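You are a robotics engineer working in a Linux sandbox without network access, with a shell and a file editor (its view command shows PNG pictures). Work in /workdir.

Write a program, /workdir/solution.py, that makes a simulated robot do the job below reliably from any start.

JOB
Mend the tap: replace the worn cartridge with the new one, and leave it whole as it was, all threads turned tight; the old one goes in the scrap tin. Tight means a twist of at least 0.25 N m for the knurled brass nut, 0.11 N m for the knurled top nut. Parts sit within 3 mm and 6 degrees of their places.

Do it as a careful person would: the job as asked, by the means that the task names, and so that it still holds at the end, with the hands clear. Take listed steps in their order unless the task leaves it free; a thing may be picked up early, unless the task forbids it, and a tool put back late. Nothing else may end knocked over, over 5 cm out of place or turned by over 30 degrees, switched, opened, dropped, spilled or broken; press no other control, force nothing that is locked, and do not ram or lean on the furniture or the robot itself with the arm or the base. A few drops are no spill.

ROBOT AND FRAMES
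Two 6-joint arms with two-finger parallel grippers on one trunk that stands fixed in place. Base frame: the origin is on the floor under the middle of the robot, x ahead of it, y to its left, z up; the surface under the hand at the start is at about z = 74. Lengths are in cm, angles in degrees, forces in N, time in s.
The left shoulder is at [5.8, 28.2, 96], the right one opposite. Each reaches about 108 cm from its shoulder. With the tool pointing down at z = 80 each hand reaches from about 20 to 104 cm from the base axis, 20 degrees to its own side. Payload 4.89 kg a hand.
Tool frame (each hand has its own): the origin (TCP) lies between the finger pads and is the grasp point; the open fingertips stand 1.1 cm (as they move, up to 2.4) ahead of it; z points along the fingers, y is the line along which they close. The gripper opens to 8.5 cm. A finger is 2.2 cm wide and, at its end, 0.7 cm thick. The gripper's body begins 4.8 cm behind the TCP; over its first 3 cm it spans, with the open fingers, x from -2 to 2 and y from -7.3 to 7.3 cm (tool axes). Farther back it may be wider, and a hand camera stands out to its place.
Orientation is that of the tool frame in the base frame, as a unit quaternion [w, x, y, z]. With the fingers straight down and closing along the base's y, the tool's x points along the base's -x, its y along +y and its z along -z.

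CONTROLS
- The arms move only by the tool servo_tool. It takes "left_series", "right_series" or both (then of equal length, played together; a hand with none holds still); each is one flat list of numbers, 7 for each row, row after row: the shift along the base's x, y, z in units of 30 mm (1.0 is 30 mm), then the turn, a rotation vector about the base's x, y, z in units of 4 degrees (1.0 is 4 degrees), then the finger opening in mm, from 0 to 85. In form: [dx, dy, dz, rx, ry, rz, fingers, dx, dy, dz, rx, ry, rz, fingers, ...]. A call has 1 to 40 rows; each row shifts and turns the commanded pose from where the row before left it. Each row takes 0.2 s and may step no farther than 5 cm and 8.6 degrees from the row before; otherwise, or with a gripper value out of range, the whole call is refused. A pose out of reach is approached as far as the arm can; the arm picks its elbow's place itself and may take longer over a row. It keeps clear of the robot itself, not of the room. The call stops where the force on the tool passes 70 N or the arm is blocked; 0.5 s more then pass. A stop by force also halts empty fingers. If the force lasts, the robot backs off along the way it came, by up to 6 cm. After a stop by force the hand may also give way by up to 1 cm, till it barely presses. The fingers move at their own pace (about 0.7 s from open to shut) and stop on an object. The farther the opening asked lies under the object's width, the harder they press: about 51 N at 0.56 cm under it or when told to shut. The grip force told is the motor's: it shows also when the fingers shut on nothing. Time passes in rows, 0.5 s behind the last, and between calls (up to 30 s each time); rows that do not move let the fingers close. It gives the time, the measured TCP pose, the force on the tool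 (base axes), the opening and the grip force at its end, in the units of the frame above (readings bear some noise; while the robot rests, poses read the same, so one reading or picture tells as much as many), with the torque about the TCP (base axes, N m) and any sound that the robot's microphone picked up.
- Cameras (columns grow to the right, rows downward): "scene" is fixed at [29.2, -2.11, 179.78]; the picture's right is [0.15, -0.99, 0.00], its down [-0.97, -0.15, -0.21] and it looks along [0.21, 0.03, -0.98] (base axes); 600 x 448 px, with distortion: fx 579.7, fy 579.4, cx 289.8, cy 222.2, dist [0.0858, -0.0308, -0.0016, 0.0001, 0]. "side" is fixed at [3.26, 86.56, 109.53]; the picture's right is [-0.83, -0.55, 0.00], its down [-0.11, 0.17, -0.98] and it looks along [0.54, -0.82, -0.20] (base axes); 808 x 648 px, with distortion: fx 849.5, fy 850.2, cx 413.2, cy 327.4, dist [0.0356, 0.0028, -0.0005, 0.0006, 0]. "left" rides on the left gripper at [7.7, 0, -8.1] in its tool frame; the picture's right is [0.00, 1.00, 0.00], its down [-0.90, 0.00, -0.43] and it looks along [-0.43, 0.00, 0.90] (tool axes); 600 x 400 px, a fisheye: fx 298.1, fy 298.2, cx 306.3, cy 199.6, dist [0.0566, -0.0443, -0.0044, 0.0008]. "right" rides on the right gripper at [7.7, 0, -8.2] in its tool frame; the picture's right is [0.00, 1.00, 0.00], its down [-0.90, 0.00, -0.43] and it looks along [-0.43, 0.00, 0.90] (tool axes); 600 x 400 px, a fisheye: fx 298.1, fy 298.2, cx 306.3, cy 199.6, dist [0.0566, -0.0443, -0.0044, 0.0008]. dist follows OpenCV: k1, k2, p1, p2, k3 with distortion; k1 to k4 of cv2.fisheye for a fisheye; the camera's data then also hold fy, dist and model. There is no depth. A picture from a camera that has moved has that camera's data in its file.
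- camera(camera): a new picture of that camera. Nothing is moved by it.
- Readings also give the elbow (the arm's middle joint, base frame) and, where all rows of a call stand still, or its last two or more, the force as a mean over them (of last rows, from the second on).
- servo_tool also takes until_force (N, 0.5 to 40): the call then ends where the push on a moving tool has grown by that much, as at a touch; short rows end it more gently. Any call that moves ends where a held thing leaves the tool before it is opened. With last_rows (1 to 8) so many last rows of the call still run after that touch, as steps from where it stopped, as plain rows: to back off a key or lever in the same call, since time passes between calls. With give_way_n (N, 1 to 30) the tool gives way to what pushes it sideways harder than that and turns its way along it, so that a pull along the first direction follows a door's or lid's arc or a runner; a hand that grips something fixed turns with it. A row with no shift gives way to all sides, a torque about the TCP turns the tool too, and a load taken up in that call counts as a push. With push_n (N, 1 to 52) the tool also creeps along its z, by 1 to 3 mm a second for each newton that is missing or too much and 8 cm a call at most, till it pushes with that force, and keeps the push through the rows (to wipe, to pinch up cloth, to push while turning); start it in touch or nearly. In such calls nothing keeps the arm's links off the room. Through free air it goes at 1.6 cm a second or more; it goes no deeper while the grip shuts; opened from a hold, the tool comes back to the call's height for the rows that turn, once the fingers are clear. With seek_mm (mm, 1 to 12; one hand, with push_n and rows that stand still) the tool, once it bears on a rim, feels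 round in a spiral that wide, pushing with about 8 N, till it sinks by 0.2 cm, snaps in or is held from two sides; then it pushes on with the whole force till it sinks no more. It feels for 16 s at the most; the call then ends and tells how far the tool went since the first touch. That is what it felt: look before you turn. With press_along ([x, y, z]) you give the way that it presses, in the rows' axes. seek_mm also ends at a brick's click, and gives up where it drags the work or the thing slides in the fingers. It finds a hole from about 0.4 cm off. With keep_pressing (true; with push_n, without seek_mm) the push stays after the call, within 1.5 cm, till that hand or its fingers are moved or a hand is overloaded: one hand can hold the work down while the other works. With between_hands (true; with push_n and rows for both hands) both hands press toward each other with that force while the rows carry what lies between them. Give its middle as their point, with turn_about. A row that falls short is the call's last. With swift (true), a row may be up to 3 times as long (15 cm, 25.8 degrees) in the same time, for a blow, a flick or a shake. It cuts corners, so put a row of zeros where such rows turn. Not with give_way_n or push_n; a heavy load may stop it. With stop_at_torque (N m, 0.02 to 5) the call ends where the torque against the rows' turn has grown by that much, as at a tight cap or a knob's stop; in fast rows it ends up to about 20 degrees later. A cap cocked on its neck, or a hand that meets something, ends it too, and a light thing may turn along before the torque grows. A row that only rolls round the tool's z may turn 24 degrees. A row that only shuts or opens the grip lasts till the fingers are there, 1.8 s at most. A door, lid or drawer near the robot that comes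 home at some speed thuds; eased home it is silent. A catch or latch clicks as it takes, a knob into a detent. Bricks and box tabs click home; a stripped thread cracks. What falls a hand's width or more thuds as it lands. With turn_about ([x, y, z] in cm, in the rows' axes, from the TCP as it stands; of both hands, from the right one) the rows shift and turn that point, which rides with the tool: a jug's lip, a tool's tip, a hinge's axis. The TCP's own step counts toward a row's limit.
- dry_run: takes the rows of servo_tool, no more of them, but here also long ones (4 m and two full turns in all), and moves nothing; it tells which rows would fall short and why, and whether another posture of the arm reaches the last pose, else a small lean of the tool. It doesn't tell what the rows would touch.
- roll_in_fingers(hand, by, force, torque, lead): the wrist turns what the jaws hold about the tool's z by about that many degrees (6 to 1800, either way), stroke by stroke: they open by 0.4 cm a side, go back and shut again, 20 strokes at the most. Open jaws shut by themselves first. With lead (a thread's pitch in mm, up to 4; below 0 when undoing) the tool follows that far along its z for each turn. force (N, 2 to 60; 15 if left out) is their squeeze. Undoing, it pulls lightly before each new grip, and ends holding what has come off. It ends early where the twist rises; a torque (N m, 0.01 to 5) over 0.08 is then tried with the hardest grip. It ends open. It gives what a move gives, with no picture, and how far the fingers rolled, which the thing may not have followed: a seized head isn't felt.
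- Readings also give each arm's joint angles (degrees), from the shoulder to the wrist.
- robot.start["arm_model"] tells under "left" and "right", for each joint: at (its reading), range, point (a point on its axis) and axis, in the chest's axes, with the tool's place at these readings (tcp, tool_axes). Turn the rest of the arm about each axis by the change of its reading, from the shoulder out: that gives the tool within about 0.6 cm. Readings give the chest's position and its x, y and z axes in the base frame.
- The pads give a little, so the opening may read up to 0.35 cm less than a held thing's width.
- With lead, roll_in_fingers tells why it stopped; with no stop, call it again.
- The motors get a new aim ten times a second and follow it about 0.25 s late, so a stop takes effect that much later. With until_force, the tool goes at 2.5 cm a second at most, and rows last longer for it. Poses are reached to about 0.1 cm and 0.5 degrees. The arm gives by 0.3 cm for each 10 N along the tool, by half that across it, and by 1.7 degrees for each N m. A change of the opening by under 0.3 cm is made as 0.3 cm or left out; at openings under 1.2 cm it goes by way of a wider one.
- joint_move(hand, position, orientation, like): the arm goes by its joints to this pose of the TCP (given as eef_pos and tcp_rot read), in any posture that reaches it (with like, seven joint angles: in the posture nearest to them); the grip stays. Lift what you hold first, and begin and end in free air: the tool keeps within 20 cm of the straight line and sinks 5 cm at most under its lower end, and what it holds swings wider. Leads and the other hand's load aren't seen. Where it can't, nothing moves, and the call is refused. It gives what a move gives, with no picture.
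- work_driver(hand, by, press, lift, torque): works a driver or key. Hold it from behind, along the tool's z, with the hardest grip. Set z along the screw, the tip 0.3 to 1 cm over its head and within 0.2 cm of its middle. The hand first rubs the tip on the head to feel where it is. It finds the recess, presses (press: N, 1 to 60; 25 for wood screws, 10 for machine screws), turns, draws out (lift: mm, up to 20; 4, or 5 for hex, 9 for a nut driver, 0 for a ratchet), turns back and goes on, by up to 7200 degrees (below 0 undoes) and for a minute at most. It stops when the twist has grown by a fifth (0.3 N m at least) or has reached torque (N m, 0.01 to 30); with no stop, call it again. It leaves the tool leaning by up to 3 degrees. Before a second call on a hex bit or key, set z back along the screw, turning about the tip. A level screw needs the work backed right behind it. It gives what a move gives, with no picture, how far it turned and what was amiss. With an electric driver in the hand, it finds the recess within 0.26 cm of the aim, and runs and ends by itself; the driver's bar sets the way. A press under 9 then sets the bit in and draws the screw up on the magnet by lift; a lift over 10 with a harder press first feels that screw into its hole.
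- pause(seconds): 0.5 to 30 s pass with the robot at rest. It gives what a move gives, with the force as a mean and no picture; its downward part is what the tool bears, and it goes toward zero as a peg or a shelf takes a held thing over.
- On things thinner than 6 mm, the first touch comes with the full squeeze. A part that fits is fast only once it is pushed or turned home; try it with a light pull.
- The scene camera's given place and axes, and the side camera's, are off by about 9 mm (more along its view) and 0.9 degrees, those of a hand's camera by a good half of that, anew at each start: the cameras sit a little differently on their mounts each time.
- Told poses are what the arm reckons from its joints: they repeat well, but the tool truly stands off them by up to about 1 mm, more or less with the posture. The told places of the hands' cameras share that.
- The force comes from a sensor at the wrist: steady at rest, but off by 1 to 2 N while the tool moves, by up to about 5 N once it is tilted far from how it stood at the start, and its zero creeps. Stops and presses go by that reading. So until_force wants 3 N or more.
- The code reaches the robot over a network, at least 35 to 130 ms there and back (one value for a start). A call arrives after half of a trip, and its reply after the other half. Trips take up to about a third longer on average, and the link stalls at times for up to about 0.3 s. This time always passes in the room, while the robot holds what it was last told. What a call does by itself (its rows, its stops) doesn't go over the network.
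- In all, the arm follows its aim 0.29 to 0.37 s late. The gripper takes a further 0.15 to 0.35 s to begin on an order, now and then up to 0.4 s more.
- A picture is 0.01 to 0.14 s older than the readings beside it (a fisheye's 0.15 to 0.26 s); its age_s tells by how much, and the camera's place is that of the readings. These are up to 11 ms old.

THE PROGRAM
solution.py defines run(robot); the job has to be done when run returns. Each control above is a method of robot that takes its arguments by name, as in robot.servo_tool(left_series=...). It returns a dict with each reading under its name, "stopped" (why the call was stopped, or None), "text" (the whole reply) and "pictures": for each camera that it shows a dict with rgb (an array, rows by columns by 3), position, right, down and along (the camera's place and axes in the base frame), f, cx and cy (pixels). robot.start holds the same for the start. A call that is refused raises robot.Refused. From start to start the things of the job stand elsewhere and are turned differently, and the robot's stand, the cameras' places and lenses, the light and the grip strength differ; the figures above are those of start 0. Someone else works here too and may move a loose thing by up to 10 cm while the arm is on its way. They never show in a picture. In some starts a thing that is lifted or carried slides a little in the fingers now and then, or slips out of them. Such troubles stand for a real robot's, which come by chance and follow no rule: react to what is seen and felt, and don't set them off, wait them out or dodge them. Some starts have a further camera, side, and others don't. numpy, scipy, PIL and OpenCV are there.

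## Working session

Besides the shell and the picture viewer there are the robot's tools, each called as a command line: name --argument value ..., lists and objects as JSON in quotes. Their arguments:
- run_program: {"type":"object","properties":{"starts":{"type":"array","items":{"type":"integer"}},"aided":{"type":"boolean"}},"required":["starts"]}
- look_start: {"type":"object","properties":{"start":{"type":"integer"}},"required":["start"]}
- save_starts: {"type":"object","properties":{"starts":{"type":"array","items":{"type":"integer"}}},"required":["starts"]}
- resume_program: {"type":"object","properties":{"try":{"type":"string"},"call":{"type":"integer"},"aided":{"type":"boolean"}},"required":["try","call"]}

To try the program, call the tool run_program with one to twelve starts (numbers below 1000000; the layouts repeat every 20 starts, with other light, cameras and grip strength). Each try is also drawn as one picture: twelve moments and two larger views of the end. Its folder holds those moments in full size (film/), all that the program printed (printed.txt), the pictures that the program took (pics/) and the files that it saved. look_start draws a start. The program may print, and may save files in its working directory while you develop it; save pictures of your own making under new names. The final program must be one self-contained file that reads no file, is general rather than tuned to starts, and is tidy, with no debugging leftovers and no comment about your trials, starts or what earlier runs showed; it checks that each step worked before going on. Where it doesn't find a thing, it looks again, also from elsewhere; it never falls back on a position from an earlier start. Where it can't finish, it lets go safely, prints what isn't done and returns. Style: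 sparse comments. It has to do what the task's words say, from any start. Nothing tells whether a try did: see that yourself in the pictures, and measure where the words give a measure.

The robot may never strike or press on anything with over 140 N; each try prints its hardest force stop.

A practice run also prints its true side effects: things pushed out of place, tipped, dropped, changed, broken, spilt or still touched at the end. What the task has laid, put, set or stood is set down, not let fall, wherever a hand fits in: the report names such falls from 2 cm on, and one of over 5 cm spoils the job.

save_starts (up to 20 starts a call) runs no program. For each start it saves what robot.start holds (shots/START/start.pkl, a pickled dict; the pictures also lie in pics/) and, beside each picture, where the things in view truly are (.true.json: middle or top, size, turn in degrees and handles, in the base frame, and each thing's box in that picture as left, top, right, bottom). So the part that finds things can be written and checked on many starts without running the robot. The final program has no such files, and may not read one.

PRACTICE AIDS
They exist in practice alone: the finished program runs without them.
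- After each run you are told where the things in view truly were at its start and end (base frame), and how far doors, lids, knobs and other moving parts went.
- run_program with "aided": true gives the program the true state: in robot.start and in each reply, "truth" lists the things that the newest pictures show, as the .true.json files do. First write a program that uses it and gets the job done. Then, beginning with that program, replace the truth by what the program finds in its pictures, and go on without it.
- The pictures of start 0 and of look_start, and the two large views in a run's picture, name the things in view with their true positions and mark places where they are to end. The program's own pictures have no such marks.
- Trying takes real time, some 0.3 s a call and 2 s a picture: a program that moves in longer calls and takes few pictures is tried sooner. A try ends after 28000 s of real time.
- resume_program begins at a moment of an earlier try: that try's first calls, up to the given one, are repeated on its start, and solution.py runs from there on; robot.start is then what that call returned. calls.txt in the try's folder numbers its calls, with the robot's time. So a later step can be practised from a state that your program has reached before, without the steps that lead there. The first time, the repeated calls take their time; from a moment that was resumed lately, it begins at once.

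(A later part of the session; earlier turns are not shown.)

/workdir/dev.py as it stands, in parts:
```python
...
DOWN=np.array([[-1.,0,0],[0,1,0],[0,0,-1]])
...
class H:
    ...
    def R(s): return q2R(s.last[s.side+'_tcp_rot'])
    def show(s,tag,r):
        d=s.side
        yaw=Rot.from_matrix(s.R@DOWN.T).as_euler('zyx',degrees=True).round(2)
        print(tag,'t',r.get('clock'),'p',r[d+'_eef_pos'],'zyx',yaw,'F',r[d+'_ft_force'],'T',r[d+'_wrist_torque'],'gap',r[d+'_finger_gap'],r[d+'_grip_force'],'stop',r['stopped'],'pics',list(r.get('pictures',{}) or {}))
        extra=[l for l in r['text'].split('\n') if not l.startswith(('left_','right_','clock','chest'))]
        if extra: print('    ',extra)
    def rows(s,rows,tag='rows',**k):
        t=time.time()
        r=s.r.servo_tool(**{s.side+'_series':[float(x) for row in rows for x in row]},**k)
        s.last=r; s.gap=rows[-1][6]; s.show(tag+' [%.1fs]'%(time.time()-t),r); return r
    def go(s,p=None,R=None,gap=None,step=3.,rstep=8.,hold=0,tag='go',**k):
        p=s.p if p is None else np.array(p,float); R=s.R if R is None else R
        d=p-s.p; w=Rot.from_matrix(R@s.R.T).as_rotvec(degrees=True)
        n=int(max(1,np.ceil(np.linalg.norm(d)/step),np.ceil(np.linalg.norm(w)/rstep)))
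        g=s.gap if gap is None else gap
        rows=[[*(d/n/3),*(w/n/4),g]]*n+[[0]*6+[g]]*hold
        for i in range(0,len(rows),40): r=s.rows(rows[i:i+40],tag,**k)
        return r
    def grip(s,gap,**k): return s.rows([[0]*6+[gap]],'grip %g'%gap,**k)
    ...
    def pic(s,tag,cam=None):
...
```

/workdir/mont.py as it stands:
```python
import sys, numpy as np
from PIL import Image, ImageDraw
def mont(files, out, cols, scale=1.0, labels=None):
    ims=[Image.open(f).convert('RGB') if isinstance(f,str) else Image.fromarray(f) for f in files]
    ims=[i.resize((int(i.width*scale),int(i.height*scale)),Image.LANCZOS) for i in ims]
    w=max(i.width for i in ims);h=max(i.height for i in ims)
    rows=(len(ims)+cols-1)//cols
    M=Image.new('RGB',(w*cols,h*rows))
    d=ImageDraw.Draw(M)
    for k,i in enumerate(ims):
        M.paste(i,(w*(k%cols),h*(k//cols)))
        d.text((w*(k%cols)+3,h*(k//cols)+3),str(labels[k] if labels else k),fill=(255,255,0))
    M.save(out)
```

run_program --starts '[0]' --aided true

```text
start 0: the program ran to its end; ended at 82 s after 16 calls; force stops 0; side effects: none; picture: runs/002_start0/film.png
truly, at the start (base frame, cm): new cartridge middle [46.3, 0.2, 78.6], turned 37.0 degrees; chrome handle middle [54.8, 3.0, 86.0], turned -90.0 degrees; chrome dome middle [58.0, 3.0, 83.3], turned -90.0 degrees; knurled top nut middle [58.0, 3.0, 87.7], turned -90.0 degrees; scrap tin top [52.0, -14.5, 74.4], turned -90.0 degrees; wall lamp plug middle [74.8, 36.2, 112.2], turned -90.0 degrees; leaflet middle [63.9, 31.2, 88.3], turned -100.0 degrees; wall lamp cord middle [74.5, 29.5, 134.3]; teal mailer left inner wall middle [55.6, -28.2, 74.1], turned to 0.0 degrees (shut 90.0, open 0.0); teal mailer left wall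 top middle [55.6, -31.4, 74.1], turned to 0.0 degrees (shut 90.0, open 0.0); teal mailer left outer wall middle [55.6, -34.7, 74.1], turned to -0.0 degrees (shut 90.0, open 0.0); teal mailer left front ear middle [47.1, -35.5, 74.1], turned to -0.0 degrees (shut 90.0, open 0.0); scrap tin middle [52.0, -14.5, 75.4], turned -90.0 degrees; teal mailer left back ear middle [64.1, -35.5, 74.1], turned to 0.0 degrees (shut 90.0, open 0.0); teal mailer middle [55.6, -47.0, 74.1], turned -90.0 degrees; teal mailer front wall middle [47.0, -47.0, 74.1], turned to 0.0 degrees (shut 90.0, open 0.0)
truly, at the end (base frame, cm): new cartridge middle [46.3, 0.2, 78.6], turned 37.0 degrees; chrome handle middle [54.8, 3.0, 86.0], turned -90.0 degrees; chrome dome middle [58.0, 3.0, 83.3], turned -90.0 degrees; knurled top nut middle [58.0, 3.0, 87.9], turned 90.0 degrees; scrap tin top [52.0, -14.5, 74.4], turned -90.0 degrees; wall lamp plug middle [74.8, 36.2, 112.2], turned -90.0 degrees; scrap tin middle [52.0, -14.5, 75.4], turned -90.0 degrees; leaflet middle [63.9, 31.2, 88.3], turned -100.0 degrees; wall lamp cord middle [74.5, 29.5, 134.3]; teal mailer left inner wall middle [55.6, -28.2, 74.1], turned to 0.0 degrees (shut 90.0, open 0.0); teal mailer left wall top middle [55.6, -31.4, 74.1], turned to 0.0 degrees (shut 90.0, open 0.0); teal mailer left outer wall middle [55.6, -34.7, 74.1], turned to -0.0 degrees (shut 90.0, open 0.0); teal mailer left back ear middle [64.1, -35.5, 74.1], turned to 0.0 degrees (shut 90.0, open 0.0); teal mailer left front ear middle [47.1, -35.5, 74.1], turned to -0.0 degrees (shut 90.0, open 0.0)
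truly, parts that move: teal mailer left inner wall turns from 90 (shut) to 0 (open) degrees: 0 at the start, 0 to 0 on the way, 0 at the end; teal mailer left wall top turns from 90 (shut) to 0 (open) degrees: 0 at the start, 0 to 0 on the way, 0 at the end; teal mailer left outer wall turns from 90 (shut) to 0 (open) degrees: -0 at the start, -0 to -0 on the way, -0 at the end; teal mailer left front ear turns from 90 (shut) to 0 (open) degrees: -0 at the start, -0 to -0 on the way, -0 at the end; teal mailer left back ear turns from 90 (shut) to 0 (open) degrees: 0 at the start, 0 to 0 on the way, 0 at the end; teal mailer front wall turns from 90 (shut) to 0 (open) degrees: 0 at the start, 0 to 0 on the way, 0 at the end; teal mailer left lid wing turns from 90 (shut) to 0 (open) degrees: 0 at the start, 0 to 0 on the way, 0 at the end
ll_in_fingers{'hand': 'right', 'by': -1500, 'force': 30, 'lead': -1.0} [99.9s] t 81.3 p [58.0, 2.95, 89.61] zyx [ 1.7966e+02 -4.6000e-01  1.1000e-01] F [0.1, 0.1, -0.6] T [-0.02, -0.01, -0.02] gap 3.76 0.0 stop None pics []
     ['fingers rolled: -900.0', 'strokes: 6']
clock: 81.3
left_eef_pos: [57.86, 27.88, 108.55]
left_tcp_rot: [0.0, 0.0, 1.0, 0.0]
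left_ft_force: [-0.3, 0.4, -0.5]
left_mean force: [-0.04, 0.32, -0.43]
left_wrist_torque: [-0.05, -0.03, -0.02]
left_finger_gap: 8.52
left_grip_force: 0.0
left_joint angles: [0.8, 4.4, 0.0, 93.9, 98.3, 90.0, 0.8]
left_elbow: [9.21, 41.3, 138.4]
right_eef_pos: [58.0, 2.95, 89.61]
right_tcp_rot: [-0.001, 1.0, -0.003, 0.004]
right_ft_force: [0.1, 0.1, -0.6]
right_mean force: [0.09, 0.13, -0.46]
right_wrist_torque: [-0.02, -0.01, -0.02]
right_finger_gap: 3.76
right_grip_force: 0.0
right_joint angles: [29.7, 32.0, 0.0, 85.8, 118.3, 90.1, -150.0]
right_elbow: [25.2, -30.21, 132.02]
chest position: [0.01, -0.01, 96.02]
chest axes: [[1.0, 0.0, 0.0], [0.0, 1.0, 0.0], [0.0, 0.0, 1.0]]
fingers rolled: -900.0
strokes: 6
pic a5 [1.1s] 
       {'name': 'new cartridge', 'centre': [46.3, 0.2, 78.6], 'size': [3.5, 3.8, 9.3], 'yaw': 37.0, 'tilt': 0, 'foot_top_z': [74.0, 83.3]}
       {'name': 'chrome handle', 'centre': [54.8, 3.0, 86.0], 'size': [4.0, 10.5, 1.8], 'yaw': -90.0, 'tilt': 0, 'foot_top_z': [85.1, 86.9]}
       {'name': 'chrome dome', 'centre': [58.0, 3.0, 83.3], 'size': [5.4, 5.4, 3.0], 'yaw': -90.0, 'tilt': 0, 'foot_top_z': [81.8, 84.9]}
       {'name': 'knurled top nut', 'centre': [58.0, 3.0, 87.9], 'size': [2.5, 2.5, 1.5], 'yaw': 90.0, 'tilt': 0, 'foot_top_z': [87.1, 88.7]}
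       {'name': 'scrap tin', 'centre': [52.0, -14.5, 75.4], 'size': [11.5, 11.5, 2.8], 'yaw': -90.0, 'tilt': 0, 'foot_top_z': [74.0, 76.8]}
pic s5 [0.9s] 
       {'name': 'new cartridge', 'centre': [46.3, 0.2, 78.6], 'size': [3.5, 3.8, 9.3], 'yaw': 37.0, 'tilt': 0, 'foot_top_z': [74.0, 83.3]}
       {'name': 'chrome handle', 'centre': [54.8, 3.0, 86.0], 'size': [4.0, 10.5, 1.8], 'yaw': -90.0, 'tilt': 0, 'foot_top_z': [85.1, 86.9]}
       {'name': 'chrome dome', 'centre': [58.0, 3.0, 83.3], 'size': [5.4, 5.4, 3.0], 'yaw': -90.0, 'tilt': 0, 'foot_top_z': [81.8, 84.9]}
       {'name': 'knurled top nut', 'centre': [58.0, 3.0, 87.9], 'size': [2.5, 2.5, 1.5], 'yaw': 90.0, 'tilt': 0, 'foot_top_z': [87.1, 88.7]}
       {'name': 'scrap tin', 'centre': [52.0, -14.5, 75.4], 'size': [11.5, 11.5, 2.8], 'yaw': -90.0, 'tilt': 0, 'foot_top_z': [74.0, 76.8]}
```

```bash
cd /workdir; ls -R runs/002_start0 | head -60; cat runs/002_start0/calls.txt | cut -c1-250; grep -v "^       {" runs/002_start0/printed.txt | cut -c1-400 | head -50
```

```text
runs/002_start0:
a0.pkl
a1.pkl
a2.pkl
a3.pkl
a4.pkl
a5.pkl
calls.txt
film
film.png
pics
printed.txt
s3.pkl
s4.pkl
s5.pkl
solution.py

runs/002_start0/film:
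00_0s.png
01_0s.png
02_7s.png
03_7s.png
04_7s.png
05_12s.png
06_12s.png
07_81s.png
08_81s.png
09_81s.png
10_82s.png
11_82s.png

runs/002_start0/pics:
000_left.json
000_left.png
000_right.json
000_right.png
000_scene.json
000_scene.png
000_side.json
000_side.png
002_right.json
002_right.png
004_right.json
004_right.png
007_right.json
007_right.png
010_right.json
010_right.png
011_side.json
011_side.png
014_right.json
014_right.png
015_side.json
015_side.png
018_right.json
018_right.png
019_side.json
019_side.png
1 3.0 s servo_tool
2 3.2 s camera
3 4.5 s servo_tool
4 4.7 s camera
5 7.0 s servo_tool
6 7.1 s camera
7 9.4 s servo_tool
8 10.9 s servo_tool
9 11.0 s camera
10 11.2 s camera
11 12.5 s servo_tool
12 12.6 s camera
13 12.8 s camera
14 81.3 s roll_in_fingers
15 81.5 s camera
16 81.6 s camera
<class 'list'>
go [2.5s] t 3.0 p [58.0, 3.07, 99.91] zyx [ 0.    0.   -0.11] F [0.2, 0.2, 0.1] T [-0.01, 0.03, -0.03] gap 8.52 0.2 stop None pics []
     ["right joints allow a turn about the tool's z of: [140.0, -200.0]"]
clock: 3.0
left_eef_pos: [57.87, 27.92, 108.54]
left_tcp_rot: [0.0, 0.0, 1.0, 0.0]
left_ft_force: [-0.3, 0.5, -0.6]
left_wrist_torque: [-0.07, -0.05, -0.02]
left_finger_gap: 8.52
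left_grip_force: 0.1
left_joint angles: [0.8, 4.4, 0.0, 93.9, 98.3, 90.0, 0.8]
left_elbow: [9.21, 41.3, 138.4]
right_eef_pos: [58.0, 3.07, 99.91]
right_tcp_rot: [0.0, 0.0, 1.0, -0.001]
right_ft_force: [0.2, 0.2, 0.1]
right_wrist_torque: [-0.01, 0.03, -0.03]
right_finger_gap: 8.52
right_grip_force: 0.2
right_joint angles: [29.7, 27.4, 0.0, 76.9, 104.1, 90.1, 29.7]
right_elbow: [22.61, -31.7, 133.69]
right joints allow a turn about the tool's z of: [140.0, -200.0]
chest position: [0.02, -0.0, 96.02]
chest axes: [[1.0, 0.0001, -0.0001], [-0.0001, 1.0, -0.0001], [0.0001, 0.0001, 1.0]]
pic a0 [0.9s] ['stopped', 'taken', 'truth']
go [1.1s] t 4.5 p [58.01, 2.99, 93.05] zyx [ 0.  0. -0.] F [0.1, 0.0, 0.4] T [0.03, 0.01, 0.0] gap 8.52 0.0 stop None pics []
     ["right joints allow a turn about the tool's z of: [140.0, -200.0]"]
pic a1 [0.8s] 
go [1.7s] t 7.0 p [57.99, 3.0, 92.94] zyx [59.84  0.06  0.1 ] F [0.1, 0.3, -0.5] T [-0.05, 0.02, 0.01] gap 8.52 0.1 stop None pics []
     ["right joints allow a turn about the tool's z of: [200.0, -140.0]"]
pic a2 [1.2s] 
go [1.7s] t 9.4 p [57.99, 3.01, 93.05] zyx [ 0.  0. -0.] F [0.1, 0.3, 0.0] T [-0.05, 0.01, -0.01] gap 4.52 0.1 stop None pics []
     ["right joints allow a turn about the tool's z of: [140.0, -200.0]"]
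go [1.1s] t 10.9 p [58.01, 3.02, 89.31] zyx [ 0.11  0.   -0.  ] F [-0.1, 0.0, 0.4] T [-0.01, -0.05, 0.01] gap 4.52 0.0 stop None pics []
     ["right joints allow a turn about the tool's z of: [140.0, -200.0]"]
pic a3 [0.8s] 
pic s3 [0.8s] 
grip 22 [2.7s] t 12.5 p [58.01, 2.97, 89.32] zyx [ 0.11 -0.   -0.11] F [0.0, -0.3, -0.1] T [-0.02, -0.05, 0.04] gap 2.48 18.9 stop None pics []
     ["right joints allow a turn about the tool's z of: [140.0, -200.0]"]
pic a4 [1.3s] 
pic s4 [1.1s] 
roll_in_fingers{'hand': 'right', 'by': -1500, 'force': 30, 'lead': -1.0} [99.9s] t 81.3 p [58.0, 2.95, 89.61] zyx [ 1.7966e+02 -4.6000e-01  1.1000e-01] F [0.1, 0.1, -0.6] T [-0.02, -0.01, -0.02] gap 3.76 0.0 stop None pics []
     ['fingers rolled: -900.0', 'strokes: 6']
clock: 81.3
left_eef_pos: [57.86, 27.88, 108.55]
left_tcp_rot: [0.0, 0.0, 1.0, 0.0]
left_ft_force: [-0.3, 0.4, -0.5]
left_mean force: [-0.04, 0.32, -0.43]
left_wrist_torque: [-0.05, -0.03, -0.02]
left_finger_gap: 8.52
left_grip_force: 0.0
```

```bash
cd /workdir && cat > see.py <<'E'
import sys,pickle,glob,numpy as np
from mont import *
# usage: see.py run_prefix cols scale [crop=l,t,r,b] tags...
run=glob.glob('runs/%s*'%sys.argv[1])[0]; cols=int(sys.argv[2]); sc=float(sys.argv[3]); ims=[];lab=[];crop=None
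for t in sys.argv[4:]:
    if t.startswith('crop='):
        crop=None if t=='crop=' else [int(x) for x in t[5:].split(',')]; continue
    im=pickle.load(open(f'{run}/{t}.pkl','rb'))['rgb']
    if crop: im=im[crop[1]:crop[3],crop[0]:crop[2]]
    ims.append(np.ascontiguousarray(im)); lab.append(t)
mont(ims,'v/m.png',cols,sc,lab)
E
python3 see.py 002 2 1.4 a0 a1 a2 a3 a4 a5
```

```text
(no output)
```

View /workdir/v/m.png

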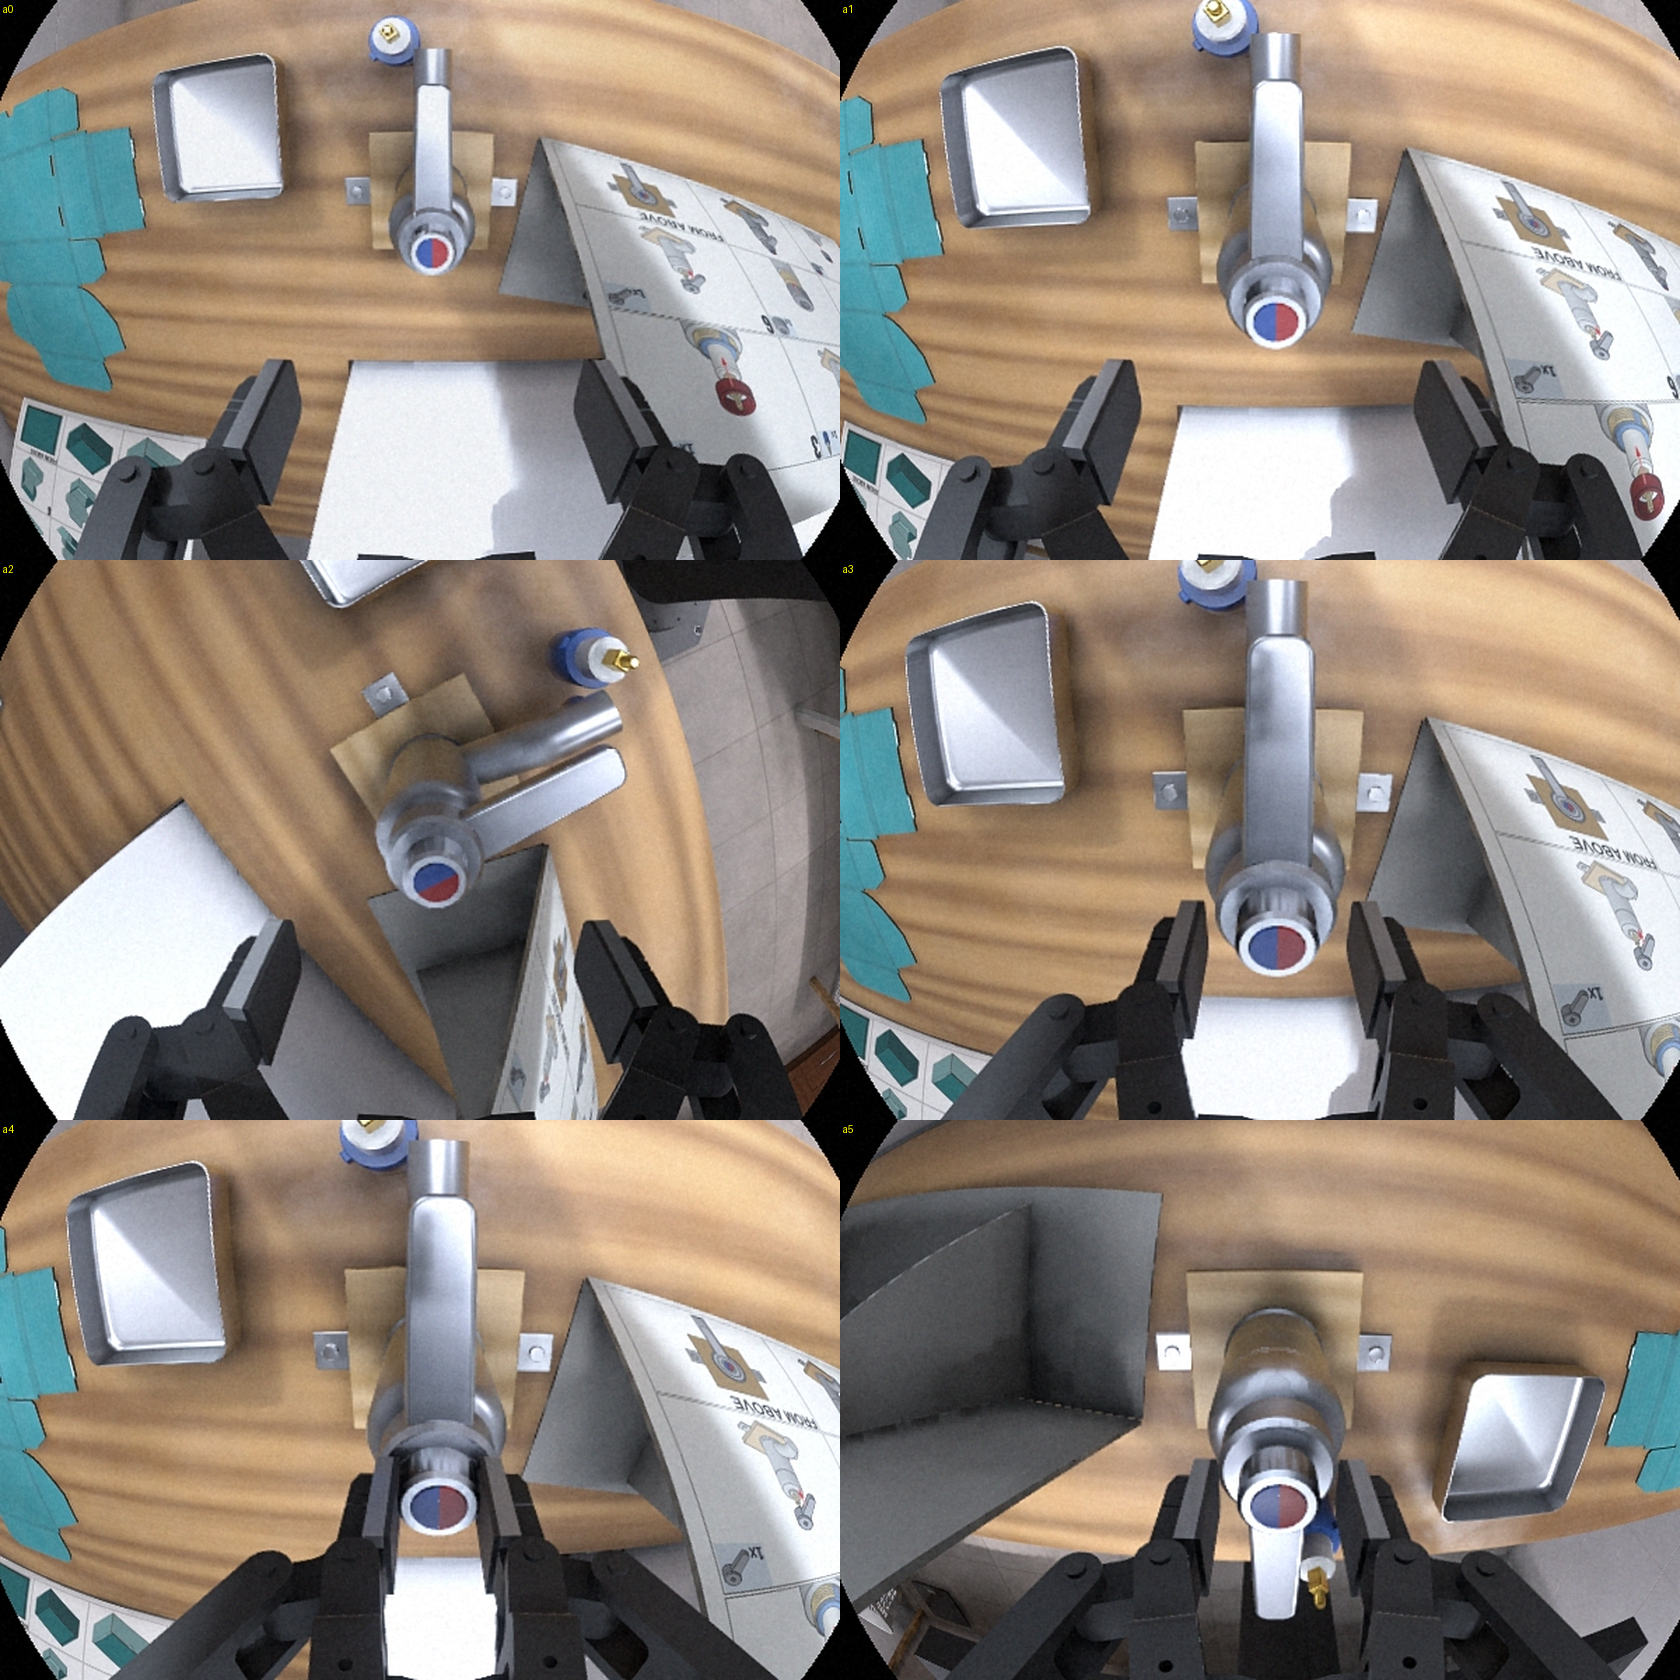

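```bash
cd /workdir && cat >> dev.py <<'E'
def roll(h,deg,gap=None,tag='roll',**k):
    g=h.gap if gap is None else gap
    n=int(np.ceil(abs(deg)/23.5)); z=-h.R[:,2]
    return h.rows([[0,0,0,*(z*deg/n/4),g]]*n,tag,**k)
def yaw(h): return Rot.from_matrix(h.R@DOWN.T).as_euler('zyx',degrees=True)[0]
E
sed -i "s/if not l.startswith(('left_','right_','clock','chest'))/if not l.startswith(('left_','right_','clock','chest')) and 'joints allow' not in l/" dev.py
cat dev.py > solution.py; cat >> solution.py <<'E'
def run(robot):
    h=H(robot,'right',gap=37)
    c=np.array([58,3,0.])
    roll(h,-179.66)
    z=89.6
    for i in range(6):
        h.go([58,3,z],DOWN)
        h.grip(22)
        roll(h,120)
        h.go(h.p+[0,0,0.25],hold=3)
        F=h.last['right_ft_force'][2]
        h.pic('b%d'%i)
        if F>-3: break
        h.go(h.p-[0,0,0.2])
        h.grip(33)
        roll(h,-120)
        z+=0.033
    h.go(h.p+[0,0,2])
    h.pic('b10'); h.pic('s10','side')
    h.go([58,3,95],DOWN)
    h.pic('b11')
E
```

```text
(no output)
```

resume_program --try "002_start0" --call 16 --aided true

```text
start 0: the program ran to its end; ended at 105 s after 19 calls; force stops 0; side effects: tap button is still touched; picture: runs/003_start0/film.png
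truly, at the start (base frame, cm): new cartridge middle [46.3, 0.2, 78.6], turned 37.0 degrees; chrome handle middle [54.8, 3.0, 86.0], turned -90.0 degrees; chrome dome middle [58.0, 3.0, 83.3], turned -90.0 degrees; knurled top nut middle [58.0, 3.0, 87.7], turned -90.0 degrees; scrap tin top [52.0, -14.5, 74.4], turned -90.0 degrees; wall lamp plug middle [74.8, 36.2, 112.2], turned -90.0 degrees; leaflet middle [63.9, 31.2, 88.3], turned -100.0 degrees; wall lamp cord middle [74.5, 29.5, 134.3]; teal mailer left inner wall middle [55.6, -28.2, 74.1], turned to 0.0 degrees (shut 90.0, open 0.0); teal mailer left wall top middle [55.6, -31.4, 74.1], turned to 0.0 degrees (shut 90.0, open 0.0); teal mailer left outer wall middle [55.6, -34.7, 74.1], turned to -0.0 degrees (shut 90.0, open 0.0); teal mailer left front ear middle [47.1, -35.5, 74.1], turned to -0.0 degrees (shut 90.0, open 0.0); scrap tin middle [52.0, -14.5, 75.4], turned -90.0 degrees; teal mailer left back ear middle [64.1, -35.5, 74.1], turned to 0.0 degrees (shut 90.0, open 0.0); teal mailer middle [55.6, -47.0, 74.1], turned -90.0 degrees; teal mailer front wall middle [47.0, -47.0, 74.1], turned to 0.0 degrees (shut 90.0, open 0.0)
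truly, at the end (base frame, cm): new cartridge middle [46.3, 0.2, 78.6], turned 37.0 degrees; chrome handle middle [54.8, 3.0, 86.0], turned -90.0 degrees; chrome dome middle [58.0, 3.0, 83.3], turned -90.0 degrees; knurled top nut middle [58.0, 3.0, 93.5], turned -150.0 degrees; worn cartridge middle [57.9, 3.0, 83.1], turned -90.0 degrees; scrap tin top [52.0, -14.5, 74.4], turned -90.0 degrees; wall lamp plug middle [74.8, 36.2, 112.2], turned -90.0 degrees; leaflet middle [63.9, 31.2, 88.3], turned -100.0 degrees; scrap tin middle [52.0, -14.5, 75.4], turned -90.0 degrees; wall lamp cord middle [74.5, 29.5, 134.3]; teal mailer left inner wall middle [55.6, -28.2, 74.1], turned to 0.0 degrees (shut 90.0, open 0.0); teal mailer left wall top middle [55.6, -31.4, 74.1], turned to 0.0 degrees (shut 90.0, open 0.0); teal mailer left outer wall middle [55.6, -34.7, 74.1], turned to -0.0 degrees (shut 90.0, open 0.0); teal mailer left back ear middle [64.1, -35.5, 74.1], turned to 0.0 degrees (shut 90.0, open 0.0)
truly, parts that move: teal mailer left inner wall turns from 90 (shut) to 0 (open) degrees: 0 at the start, 0 to 0 on the way, 0 at the end; teal mailer left wall top turns from 90 (shut) to 0 (open) degrees: 0 at the start, 0 to 0 on the way, 0 at the end; teal mailer left outer wall turns from 90 (shut) to 0 (open) degrees: -0 at the start, -0 to -0 on the way, -0 at the end; teal mailer left front ear turns from 90 (shut) to 0 (open) degrees: -0 at the start, -0 to -0 on the way, -0 at the end; teal mailer left back ear turns from 90 (shut) to 0 (open) degrees: 0 at the start, 0 to 0 on the way, 0 at the end; teal mailer front wall turns from 90 (shut) to 0 (open) degrees: 0 at the start, 0 to 0 on the way, 0 at the end; teal mailer left lid wing turns from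 90 (shut) to 0 (open) degrees: 0 at the start, 0 to 0 on the way, 0 at the end
86.0], 'size': [4.0, 10.5, 1.8], 'yaw': -90.0, 'tilt': 0, 'foot_top_z': [85.1, 86.9]}
       {'name': 'chrome dome', 'centre': [58.0, 3.0, 83.3], 'size': [5.4, 5.4, 3.0], 'yaw': -90.0, 'tilt': 0, 'foot_top_z': [81.8, 84.9]}
       {'name': 'knurled top nut', 'centre': [58.0, 3.0, 90.2], 'size': [2.5, 2.5, 1.5], 'yaw': -30.0, 'tilt': 0, 'foot_top_z': [89.4, 91.0]}
       {'name': 'worn cartridge', 'centre': [57.9, 3.0, 83.1], 'size': [3.5, 3.8, 9.3], 'yaw': -90.0, 'tilt': 0, 'foot_top_z': [78.5, 87.8]}
       {'name': 'scrap tin', 'centre': [52.0, -14.5, 75.4], 'size': [11.5, 11.5, 2.8], 'yaw': -90.0, 'tilt': 0, 'foot_top_z': [74.0, 76.8]}
pic s10 [1.5s] 
       {'name': 'new cartridge', 'centre': [46.3, 0.2, 78.6], 'size': [3.5, 3.8, 9.3], 'yaw': 37.0, 'tilt': 0, 'foot_top_z': [74.0, 83.3]}
       {'name': 'chrome handle', 'centre': [54.8, 3.0, 86.0], 'size': [4.0, 10.5, 1.8], 'yaw': -90.0, 'tilt': 0, 'foot_top_z': [85.1, 86.9]}
       {'name': 'chrome dome', 'centre': [58.0, 3.0, 83.3], 'size': [5.4, 5.4, 3.0], 'yaw': -90.0, 'tilt': 0, 'foot_top_z': [81.8, 84.9]}
       {'name': 'knurled top nut', 'centre': [58.0, 3.0, 90.2], 'size': [2.5, 2.5, 1.5], 'yaw': -30.0, 'tilt': 0, 'foot_top_z': [89.4, 91.0]}
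       {'name': 'worn cartridge', 'centre': [57.9, 3.0, 83.1], 'size': [3.5, 3.8, 9.3], 'yaw': -90.0, 'tilt': 0, 'foot_top_z': [78.5, 87.8]}
       {'name': 'scrap tin', 'centre': [52.0, -14.5, 75.4], 'size': [11.5, 11.5, 2.8], 'yaw': -90.0, 'tilt': 0, 'foot_top_z': [74.0, 76.8]}
go [6.4s] t 104.6 p [58.02, 2.97, 95.1] zyx [-0.23  0.   -0.  ] F [0.2, 0.0, -0.9] T [-0.01, 0.01, -0.02] gap 2.44 18.1 stop None pics []
pic b11 [1.2s] 
       {'name': 'new cartridge', 'centre': [46.3, 0.2, 78.6], 'size': [3.5, 3.8, 9.3], 'yaw': 37.0, 'tilt': 0, 'foot_top_z': [74.0, 83.3]}
       {'name': 'chrome handle', 'centre': [54.8, 3.0, 86.0], 'size': [4.0, 10.5, 1.8], 'yaw': -90.0, 'tilt': 0, 'foot_top_z': [85.1, 86.9]}
       {'name': 'chrome dome', 'centre': [58.0, 3.0, 83.3], 'size': [5.4, 5.4, 3.0], 'yaw': -90.0, 'tilt': 0, 'foot_top_z': [81.8, 84.9]}
       {'name': 'knurled top nut', 'centre': [58.0, 3.0, 93.5], 'size': [2.5, 2.5, 1.5], 'yaw': -150.0, 'tilt': 0, 'foot_top_z': [92.7, 94.2]}
       {'name': 'worn cartridge', 'centre': [57.9, 3.0, 83.1], 'size': [3.5, 3.8, 9.3], 'yaw': -90.0, 'tilt': 0, 'foot_top_z': [78.5, 87.8]}
       {'name': 'scrap tin', 'centre': [52.0, -14.5, 75.4], 'size': [11.5, 11.5, 2.8], 'yaw': -90.0, 'tilt': 0, 'foot_top_z': [74.0, 76.8]}
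```

```bash
cd /workdir; grep -v "^       {" runs/003_start0/printed.txt | cut -c1-300; grep "top nut" runs/003_start0/printed.txt | cut -c1-200;  python3 see.py 003 2 1.4 b0 b10 b11 crop=300,250,600,500 s10
```

```text
roll [1.8s] t 83.9 p [57.98, 2.95, 89.65] zyx [ 0.11 -0.46 -0.11] F [-0.3, 0.4, -0.4] T [-0.04, -0.04, 0.01] gap 3.76 0.0 stop None pics []
go [0.8s] t 84.8 p [58.0, 3.04, 89.62] zyx [0.23 0.23 0.34] F [-0.2, -0.1, -0.3] T [0.0, -0.04, -0.01] gap 3.76 0.0 stop None pics []
grip 22 [1.7s] t 86.2 p [58.01, 2.93, 89.6] zyx [0.23 0.23 0.23] F [0.3, -0.3, -0.2] T [-0.05, 0.0, 0.01] gap 2.48 19.4 stop None pics []
roll [3.2s] t 88.1 p [58.0, 2.94, 89.63] zyx [120.     0.5    0.29] F [0.0, -3.2, 2.3] T [-0.03, -0.02, -0.03] gap 2.48 19.0 stop None pics []
go [2.6s] t 89.6 p [58.0, 2.94, 89.64] zyx [120.1    0.44   0.39] F [0.2, -0.1, -6.4] T [0.02, -0.04, 0.01] gap 2.48 19.0 stop None pics []
pic b0 [1.1s] ['stopped', 'taken', 'truth']
go [1.3s] t 90.6 p [58.0, 2.94, 89.63] zyx [120.     0.44   0.39] F [-0.5, -0.2, -0.2] T [-0.03, -0.02, 0.02] gap 2.48 20.0 stop None pics []
grip 33 [1.3s] t 91.9 p [58.0, 2.94, 89.64] zyx [120.     0.44   0.39] F [0.2, 0.2, -0.4] T [-0.01, 0.01, -0.01] gap 3.32 0.0 stop None pics []
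roll [1.4s] t 93.8 p [58.03, 3.01, 89.68] zyx [-0.46  0.46  0.23] F [0.4, 0.2, 0.0] T [-0.02, 0.05, 0.01] gap 3.32 0.0 stop None pics []
go [0.9s] t 94.7 p [58.0, 3.01, 89.55] zyx [0.23 0.   0.34] F [-0.1, 0.4, -0.5] T [-0.04, -0.01, 0.02] gap 3.32 0.0 stop None pics []
grip 22 [1.4s] t 96.0 p [58.01, 2.97, 89.56] zyx [0.23 0.   0.11] F [0.7, -0.1, -0.3] T [-0.08, 0.02, -0.02] gap 2.44 18.6 stop None pics []
roll [3.1s] t 97.9 p [58.03, 3.0, 89.58] zyx [1.2057e+02 4.0000e-02 1.6000e-01] F [0.1, 0.1, 0.1] T [-0.01, 0.02, 0.01] gap 2.44 18.7 stop None pics []
go [2.1s] t 99.4 p [58.03, 2.98, 89.77] zyx [1.2041e+02 4.0000e-02 1.6000e-01] F [0.0, 0.4, -0.4] T [-0.07, -0.01, 0.01] gap 2.44 18.1 stop None pics []
pic b1 [1.1s] 
go [1.2s] t 100.5 p [58.0, 2.95, 91.8] zyx [1.2041e+02 4.0000e-02 1.6000e-01] F [0.2, 0.3, -0.7] T [-0.04, 0.0, -0.02] gap 2.44 18.4 stop None pics []
pic b10 [1.0s] 
pic s10 [1.5s] 
go [6.4s] t 104.6 p [58.02, 2.97, 95.1] zyx [-0.23  0.   -0.  ] F [0.2, 0.0, -0.9] T [-0.01, 0.01, -0.02] gap 2.44 18.1 stop None pics []
pic b11 [1.2s] 
       {'name': 'knurled top nut', 'centre': [58.0, 3.0, 87.9], 'size': [2.5, 2.5, 1.5], 'yaw': -150.0, 'tilt': 0, 'foot_top_z': [87.2, 88.7]}
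       {'name': 'knurled top nut', 'centre': [58.0, 3.0, 88.1], 'size': [2.5, 2.5, 1.5], 'yaw': -30.0, 'tilt': 0, 'foot_top_z': [87.4, 88.9]}
       {'name': 'knurled top nut', 'centre': [58.0, 3.0, 90.2], 'size': [2.5, 2.5, 1.5], 'yaw': -30.0, 'tilt': 0, 'foot_top_z': [89.4, 91.0]}
       {'name': 'knurled top nut', 'centre': [58.0, 3.0, 90.2], 'size': [2.5, 2.5, 1.5], 'yaw': -30.0, 'tilt': 0, 'foot_top_z': [89.4, 91.0]}
       {'name': 'knurled top nut', 'centre': [58.0, 3.0, 93.5], 'size': [2.5, 2.5, 1.5], 'yaw': -150.0, 'tilt': 0, 'foot_top_z': [92.7, 94.2]}
```

View /workdir/v/m.png

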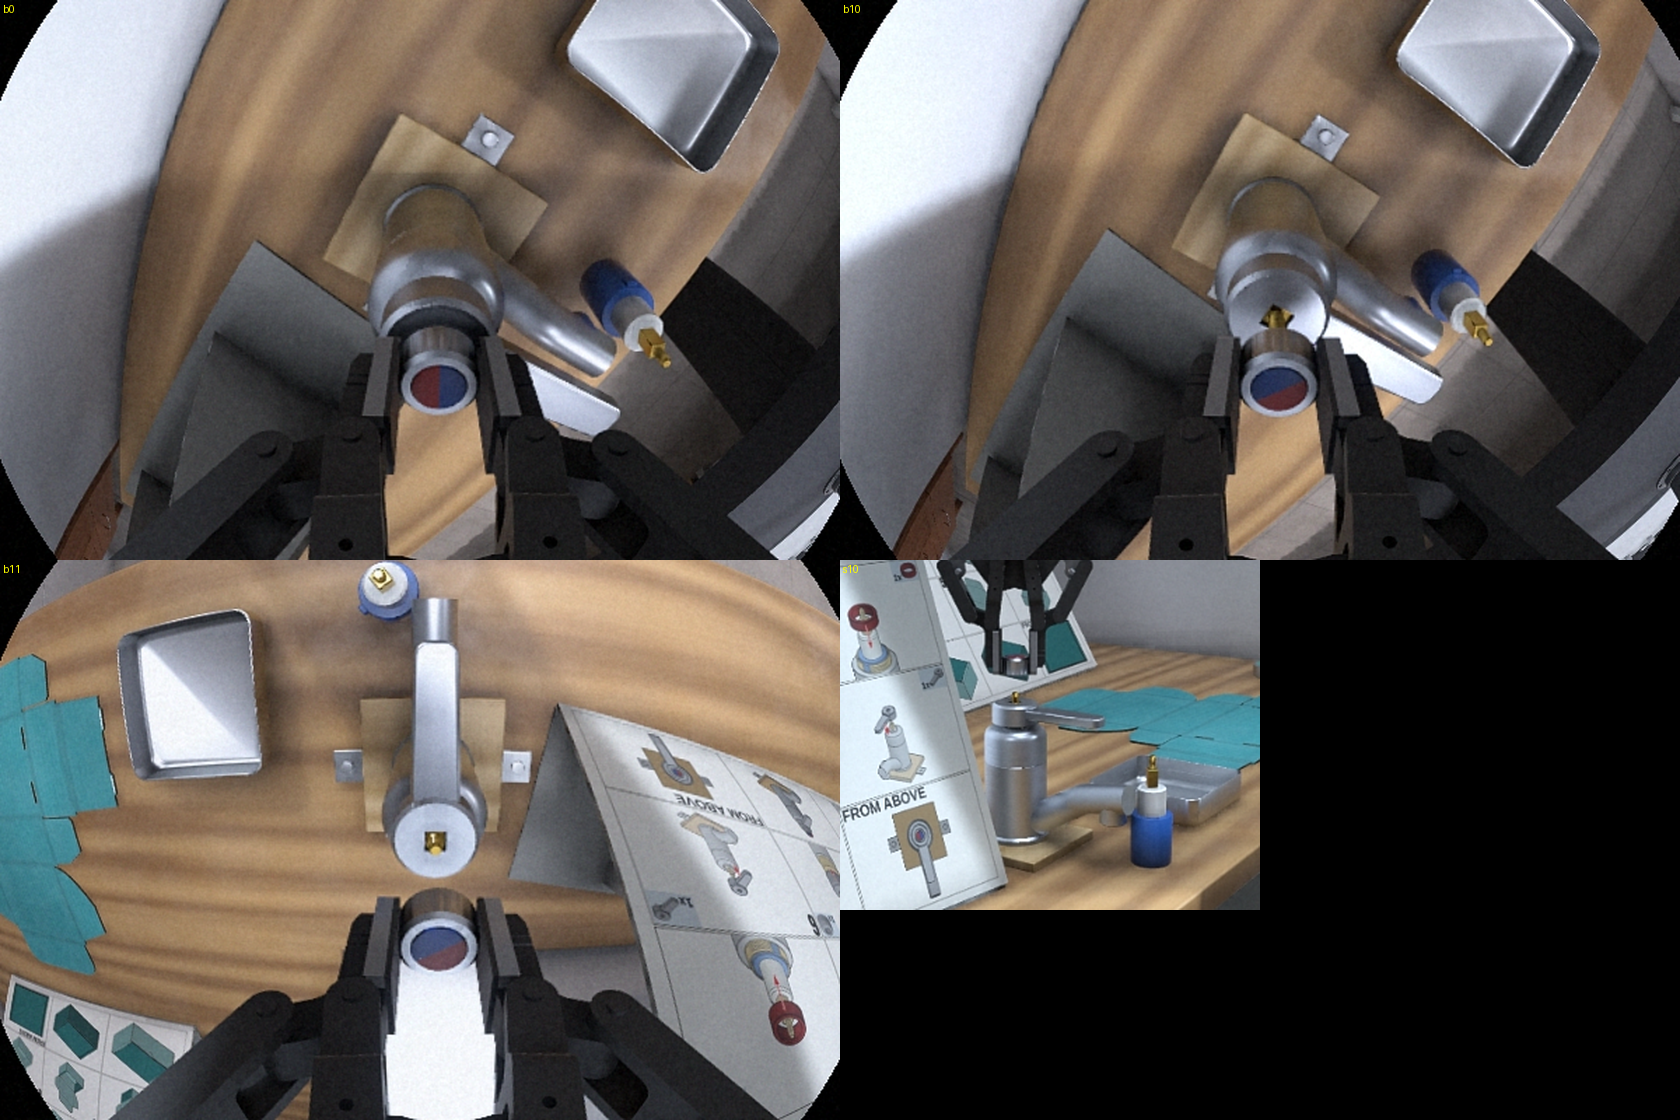

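```bash
cd /workdir && cat > solution.py <<'E'
E
cat dev.py > solution.py; cat >> solution.py <<'E'
def run(robot):
    h=H(robot,'right',gap=22)
    h.go([64,-8,95]); h.go([64,-8,77.2])
    h.go([64,-8,75.5],until_force=4,step=.3)
    h.grip(45); h.pic('c0')
    h.go([64,-8,82]); h.pic('c1')
    h.go([64,-8,95]); h.go([58,3,95],DOWN,gap=60); h.pic('c2')
    h.go([58,3,87.5],DOWN); h.pic('c3')
    h.grip(35); h.pic('c4')
    for i in range(4): h.rows([[0,0,.05,0,0,0,35]]*2+[[0]*6+[35]]*2)
    h.go([58,3,94],DOWN,step=1); h.pic('c5'); h.pic('s5','side')
    h.go([51,22,94]); h.go([51,22,77.5]); h.go([51,22,75],until_force=4,step=.3)
    h.pic('c6'); h.grip(60); h.pic('c7'); h.go([51,22,84]); h.pic('c8'); h.go([51,22,94]); 
    h.go([58,3,94],DOWN,gap=75); h.pic('c9')
    h.go([58,3,84.5],DOWN); h.pic('c10')
    h.grip(50)
    for i in range(4): h.rows([[0,0,.05,0,0,0,50]]*2+[[0]*6+[50]]*2)
    h.pic('c11')
E
```

```text
(no output)
```

resume_program --try "003_start0" --call 35 --aided true

```text
start 0: the program ran to its end; ended at 151 s after 40 calls; force stops 0; side effects: tap dome is still touched; picture: runs/004_start0/film.png
truly, at the start (base frame, cm): new cartridge middle [46.3, 0.2, 78.6], turned 37.0 degrees; chrome handle middle [54.8, 3.0, 86.0], turned -90.0 degrees; chrome dome middle [58.0, 3.0, 83.3], turned -90.0 degrees; knurled top nut middle [58.0, 3.0, 87.7], turned -90.0 degrees; scrap tin top [52.0, -14.5, 74.4], turned -90.0 degrees; wall lamp plug middle [74.8, 36.2, 112.2], turned -90.0 degrees; leaflet middle [63.9, 31.2, 88.3], turned -100.0 degrees; wall lamp cord middle [74.5, 29.5, 134.3]; teal mailer left inner wall middle [55.6, -28.2, 74.1], turned to 0.0 degrees (shut 90.0, open 0.0); teal mailer left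 wall top middle [55.6, -31.4, 74.1], turned to 0.0 degrees (shut 90.0, open 0.0); teal mailer left outer wall middle [55.6, -34.7, 74.1], turned to -0.0 degrees (shut 90.0, open 0.0); teal mailer left front ear middle [47.1, -35.5, 74.1], turned to -0.0 degrees (shut 90.0, open 0.0); scrap tin middle [52.0, -14.5, 75.4], turned -90.0 degrees; teal mailer left back ear middle [64.1, -35.5, 74.1], turned to 0.0 degrees (shut 90.0, open 0.0); teal mailer middle [55.6, -47.0, 74.1], turned -90.0 degrees; teal mailer front wall middle [47.0, -47.0, 74.1], turned to 0.0 degrees (shut 90.0, open 0.0)
truly, at the end (base frame, cm): new cartridge middle [46.3, 0.2, 78.6], turned 37.0 degrees; chrome handle middle [47.7, 22.0, 74.9], turned -91.0 degrees; knurled brass nut middle [58.0, 3.0, 83.0], turned -90.0 degrees; chrome dome middle [58.0, 3.1, 84.5], turned -90.0 degrees; knurled top nut middle [64.0, -8.0, 74.8], turned -150.0 degrees; worn cartridge middle [57.9, 3.0, 83.1], turned -90.0 degrees; scrap tin top [52.0, -14.5, 74.4], turned -90.0 degrees; wall lamp plug middle [74.8, 36.2, 112.2], turned -90.0 degrees; scrap tin middle [52.0, -14.5, 75.4], turned -90.0 degrees; leaflet middle [63.9, 31.2, 88.3], turned -100.0 degrees; wall lamp cord middle [74.5, 29.5, 134.3]; teal mailer left inner wall middle [55.6, -28.2, 74.1], turned to 0.0 degrees (shut 90.0, open 0.0); teal mailer left wall top middle [55.6, -31.4, 74.1], turned to 0.0 degrees (shut 90.0, open 0.0); teal mailer left outer wall middle [55.6, -34.7, 74.1], turned to -0.0 degrees (shut 90.0, open 0.0); teal mailer left back ear middle [64.1, -35.5, 74.1], turned to 0.0 degrees (shut 90.0, open 0.0); teal mailer left front ear middle [47.1, -35.5, 74.1], turned to -0.0 degrees (shut 90.0, open 0.0)
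truly, parts that move: teal mailer left inner wall turns from 90 (shut) to 0 (open) degrees: 0 at the start, 0 to 0 on the way, 0 at the end; teal mailer left wall top turns from 90 (shut) to 0 (open) degrees: 0 at the start, 0 to 0 on the way, 0 at the end; teal mailer left outer wall turns from 90 (shut) to 0 (open) degrees: -0 at the start, -0 to -0 on the way, -0 at the end; teal mailer left front ear turns from 90 (shut) to 0 (open) degrees: -0 at the start, -0 to -0 on the way, -0 at the end; teal mailer left back ear turns from 90 (shut) to 0 (open) degrees: 0 at the start, 0 to 0 on the way, 0 at the end; teal mailer front wall turns from 90 (shut) to 0 (open) degrees: 0 at the start, 0 to 0 on the way, 0 at the end; teal mailer left lid wing turns from 90 (shut) to 0 (open) degrees: 0 at the start, 0 to 0 on the way, 0 at the end; teal mailer back wall turns from 90 (shut) to 0 (open) degrees: -0 at the start, -0 to -0 on the way, -0 at the end
, 'yaw': -91.0, 'tilt': 0, 'foot_top_z': [74.0, 75.8]}
       {'name': 'knurled brass nut', 'centre': [58.0, 3.0, 83.0], 'size': [4.7, 4.7, 2.1], 'yaw': -90.0, 'tilt': 0, 'foot_top_z': [82.0, 84.1]}
       {'name': 'chrome dome', 'centre': [58.0, 3.0, 83.3], 'size': [5.4, 5.4, 3.0], 'yaw': -90.0, 'tilt': 0, 'foot_top_z': [81.8, 84.9]}
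       {'name': 'knurled top nut', 'centre': [64.0, -8.0, 74.8], 'size': [2.5, 2.5, 1.5], 'yaw': -150.0, 'tilt': 0, 'foot_top_z': [74.0, 75.5]}
       {'name': 'worn cartridge', 'centre': [57.9, 3.0, 83.1], 'size': [3.5, 3.8, 9.3], 'yaw': -90.0, 'tilt': 0, 'foot_top_z': [78.5, 87.8]}
       {'name': 'scrap tin', 'centre': [52.0, -14.5, 75.4], 'size': [11.5, 11.5, 2.8], 'yaw': -90.0, 'tilt': 0, 'foot_top_z': [74.0, 76.8]}
grip 50 [2.7s] t 144.3 p [58.01, 2.96, 84.43] zyx [ 0.23 -0.23 -0.57] F [0.5, -3.3, 0.7] T [-0.18, -0.02, -0.06] gap 5.36 24.4 stop None pics []
rows [2.9s] t 145.8 p [58.01, 2.96, 84.44] zyx [ 0.11 -0.23 -0.46] F [1.8, -2.7, -5.9] T [0.05, -0.04, -0.02] gap 5.36 23.8 stop None pics []
rows [3.4s] t 147.3 p [58.02, 3.04, 85.07] zyx [ 0.23 -0.23 -0.57] F [0.7, -0.7, -0.5] T [-0.03, -0.01, -0.02] gap 5.36 24.6 stop None pics []
     ['heard: pop']
rows [4.1s] t 148.8 p [58.0, 3.04, 85.33] zyx [ 0.23 -0.23 -0.46] F [-0.1, 0.2, -0.8] T [-0.04, -0.03, -0.04] gap 5.36 24.1 stop None pics []
rows [3.2s] t 150.3 p [57.99, 3.06, 85.65] zyx [ 0.23 -0.23 -0.46] F [0.0, 0.2, -0.7] T [-0.02, -0.01, -0.03] gap 5.36 24.5 stop None pics []
pic c11 [1.2s] 
       {'name': 'new cartridge', 'centre': [46.3, 0.2, 78.6], 'size': [3.5, 3.8, 9.3], 'yaw': 37.0, 'tilt': 0, 'foot_top_z': [74.0, 83.3]}
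       {'name': 'chrome handle', 'centre': [47.7, 22.0, 74.9], 'size': [4.0, 10.5, 1.8], 'yaw': -91.0, 'tilt': 0, 'foot_top_z': [74.0, 75.8]}
       {'name': 'knurled brass nut', 'centre': [58.0, 3.0, 83.0], 'size': [4.7, 4.7, 2.1], 'yaw': -90.0, 'tilt': 0, 'foot_top_z': [82.0, 84.1]}
       {'name': 'chrome dome', 'centre': [58.0, 3.1, 84.5], 'size': [5.4, 5.4, 3.0], 'yaw': -90.0, 'tilt': 0, 'foot_top_z': [83.0, 86.0]}
       {'name': 'knurled top nut', 'centre': [64.0, -8.0, 74.8], 'size': [2.5, 2.5, 1.5], 'yaw': -150.0, 'tilt': 0, 'foot_top_z': [74.0, 75.5]}
       {'name': 'worn cartridge', 'centre': [57.9, 3.0, 83.1], 'size': [3.5, 3.8, 9.3], 'yaw': -90.0, 'tilt': 0, 'foot_top_z': [78.5, 87.8]}
       {'name': 'scrap tin', 'centre': [52.0, -14.5, 75.4], 'size': [11.5, 11.5, 2.8], 'yaw': -90.0, 'tilt': 0, 'foot_top_z': [74.0, 76.8]}
```

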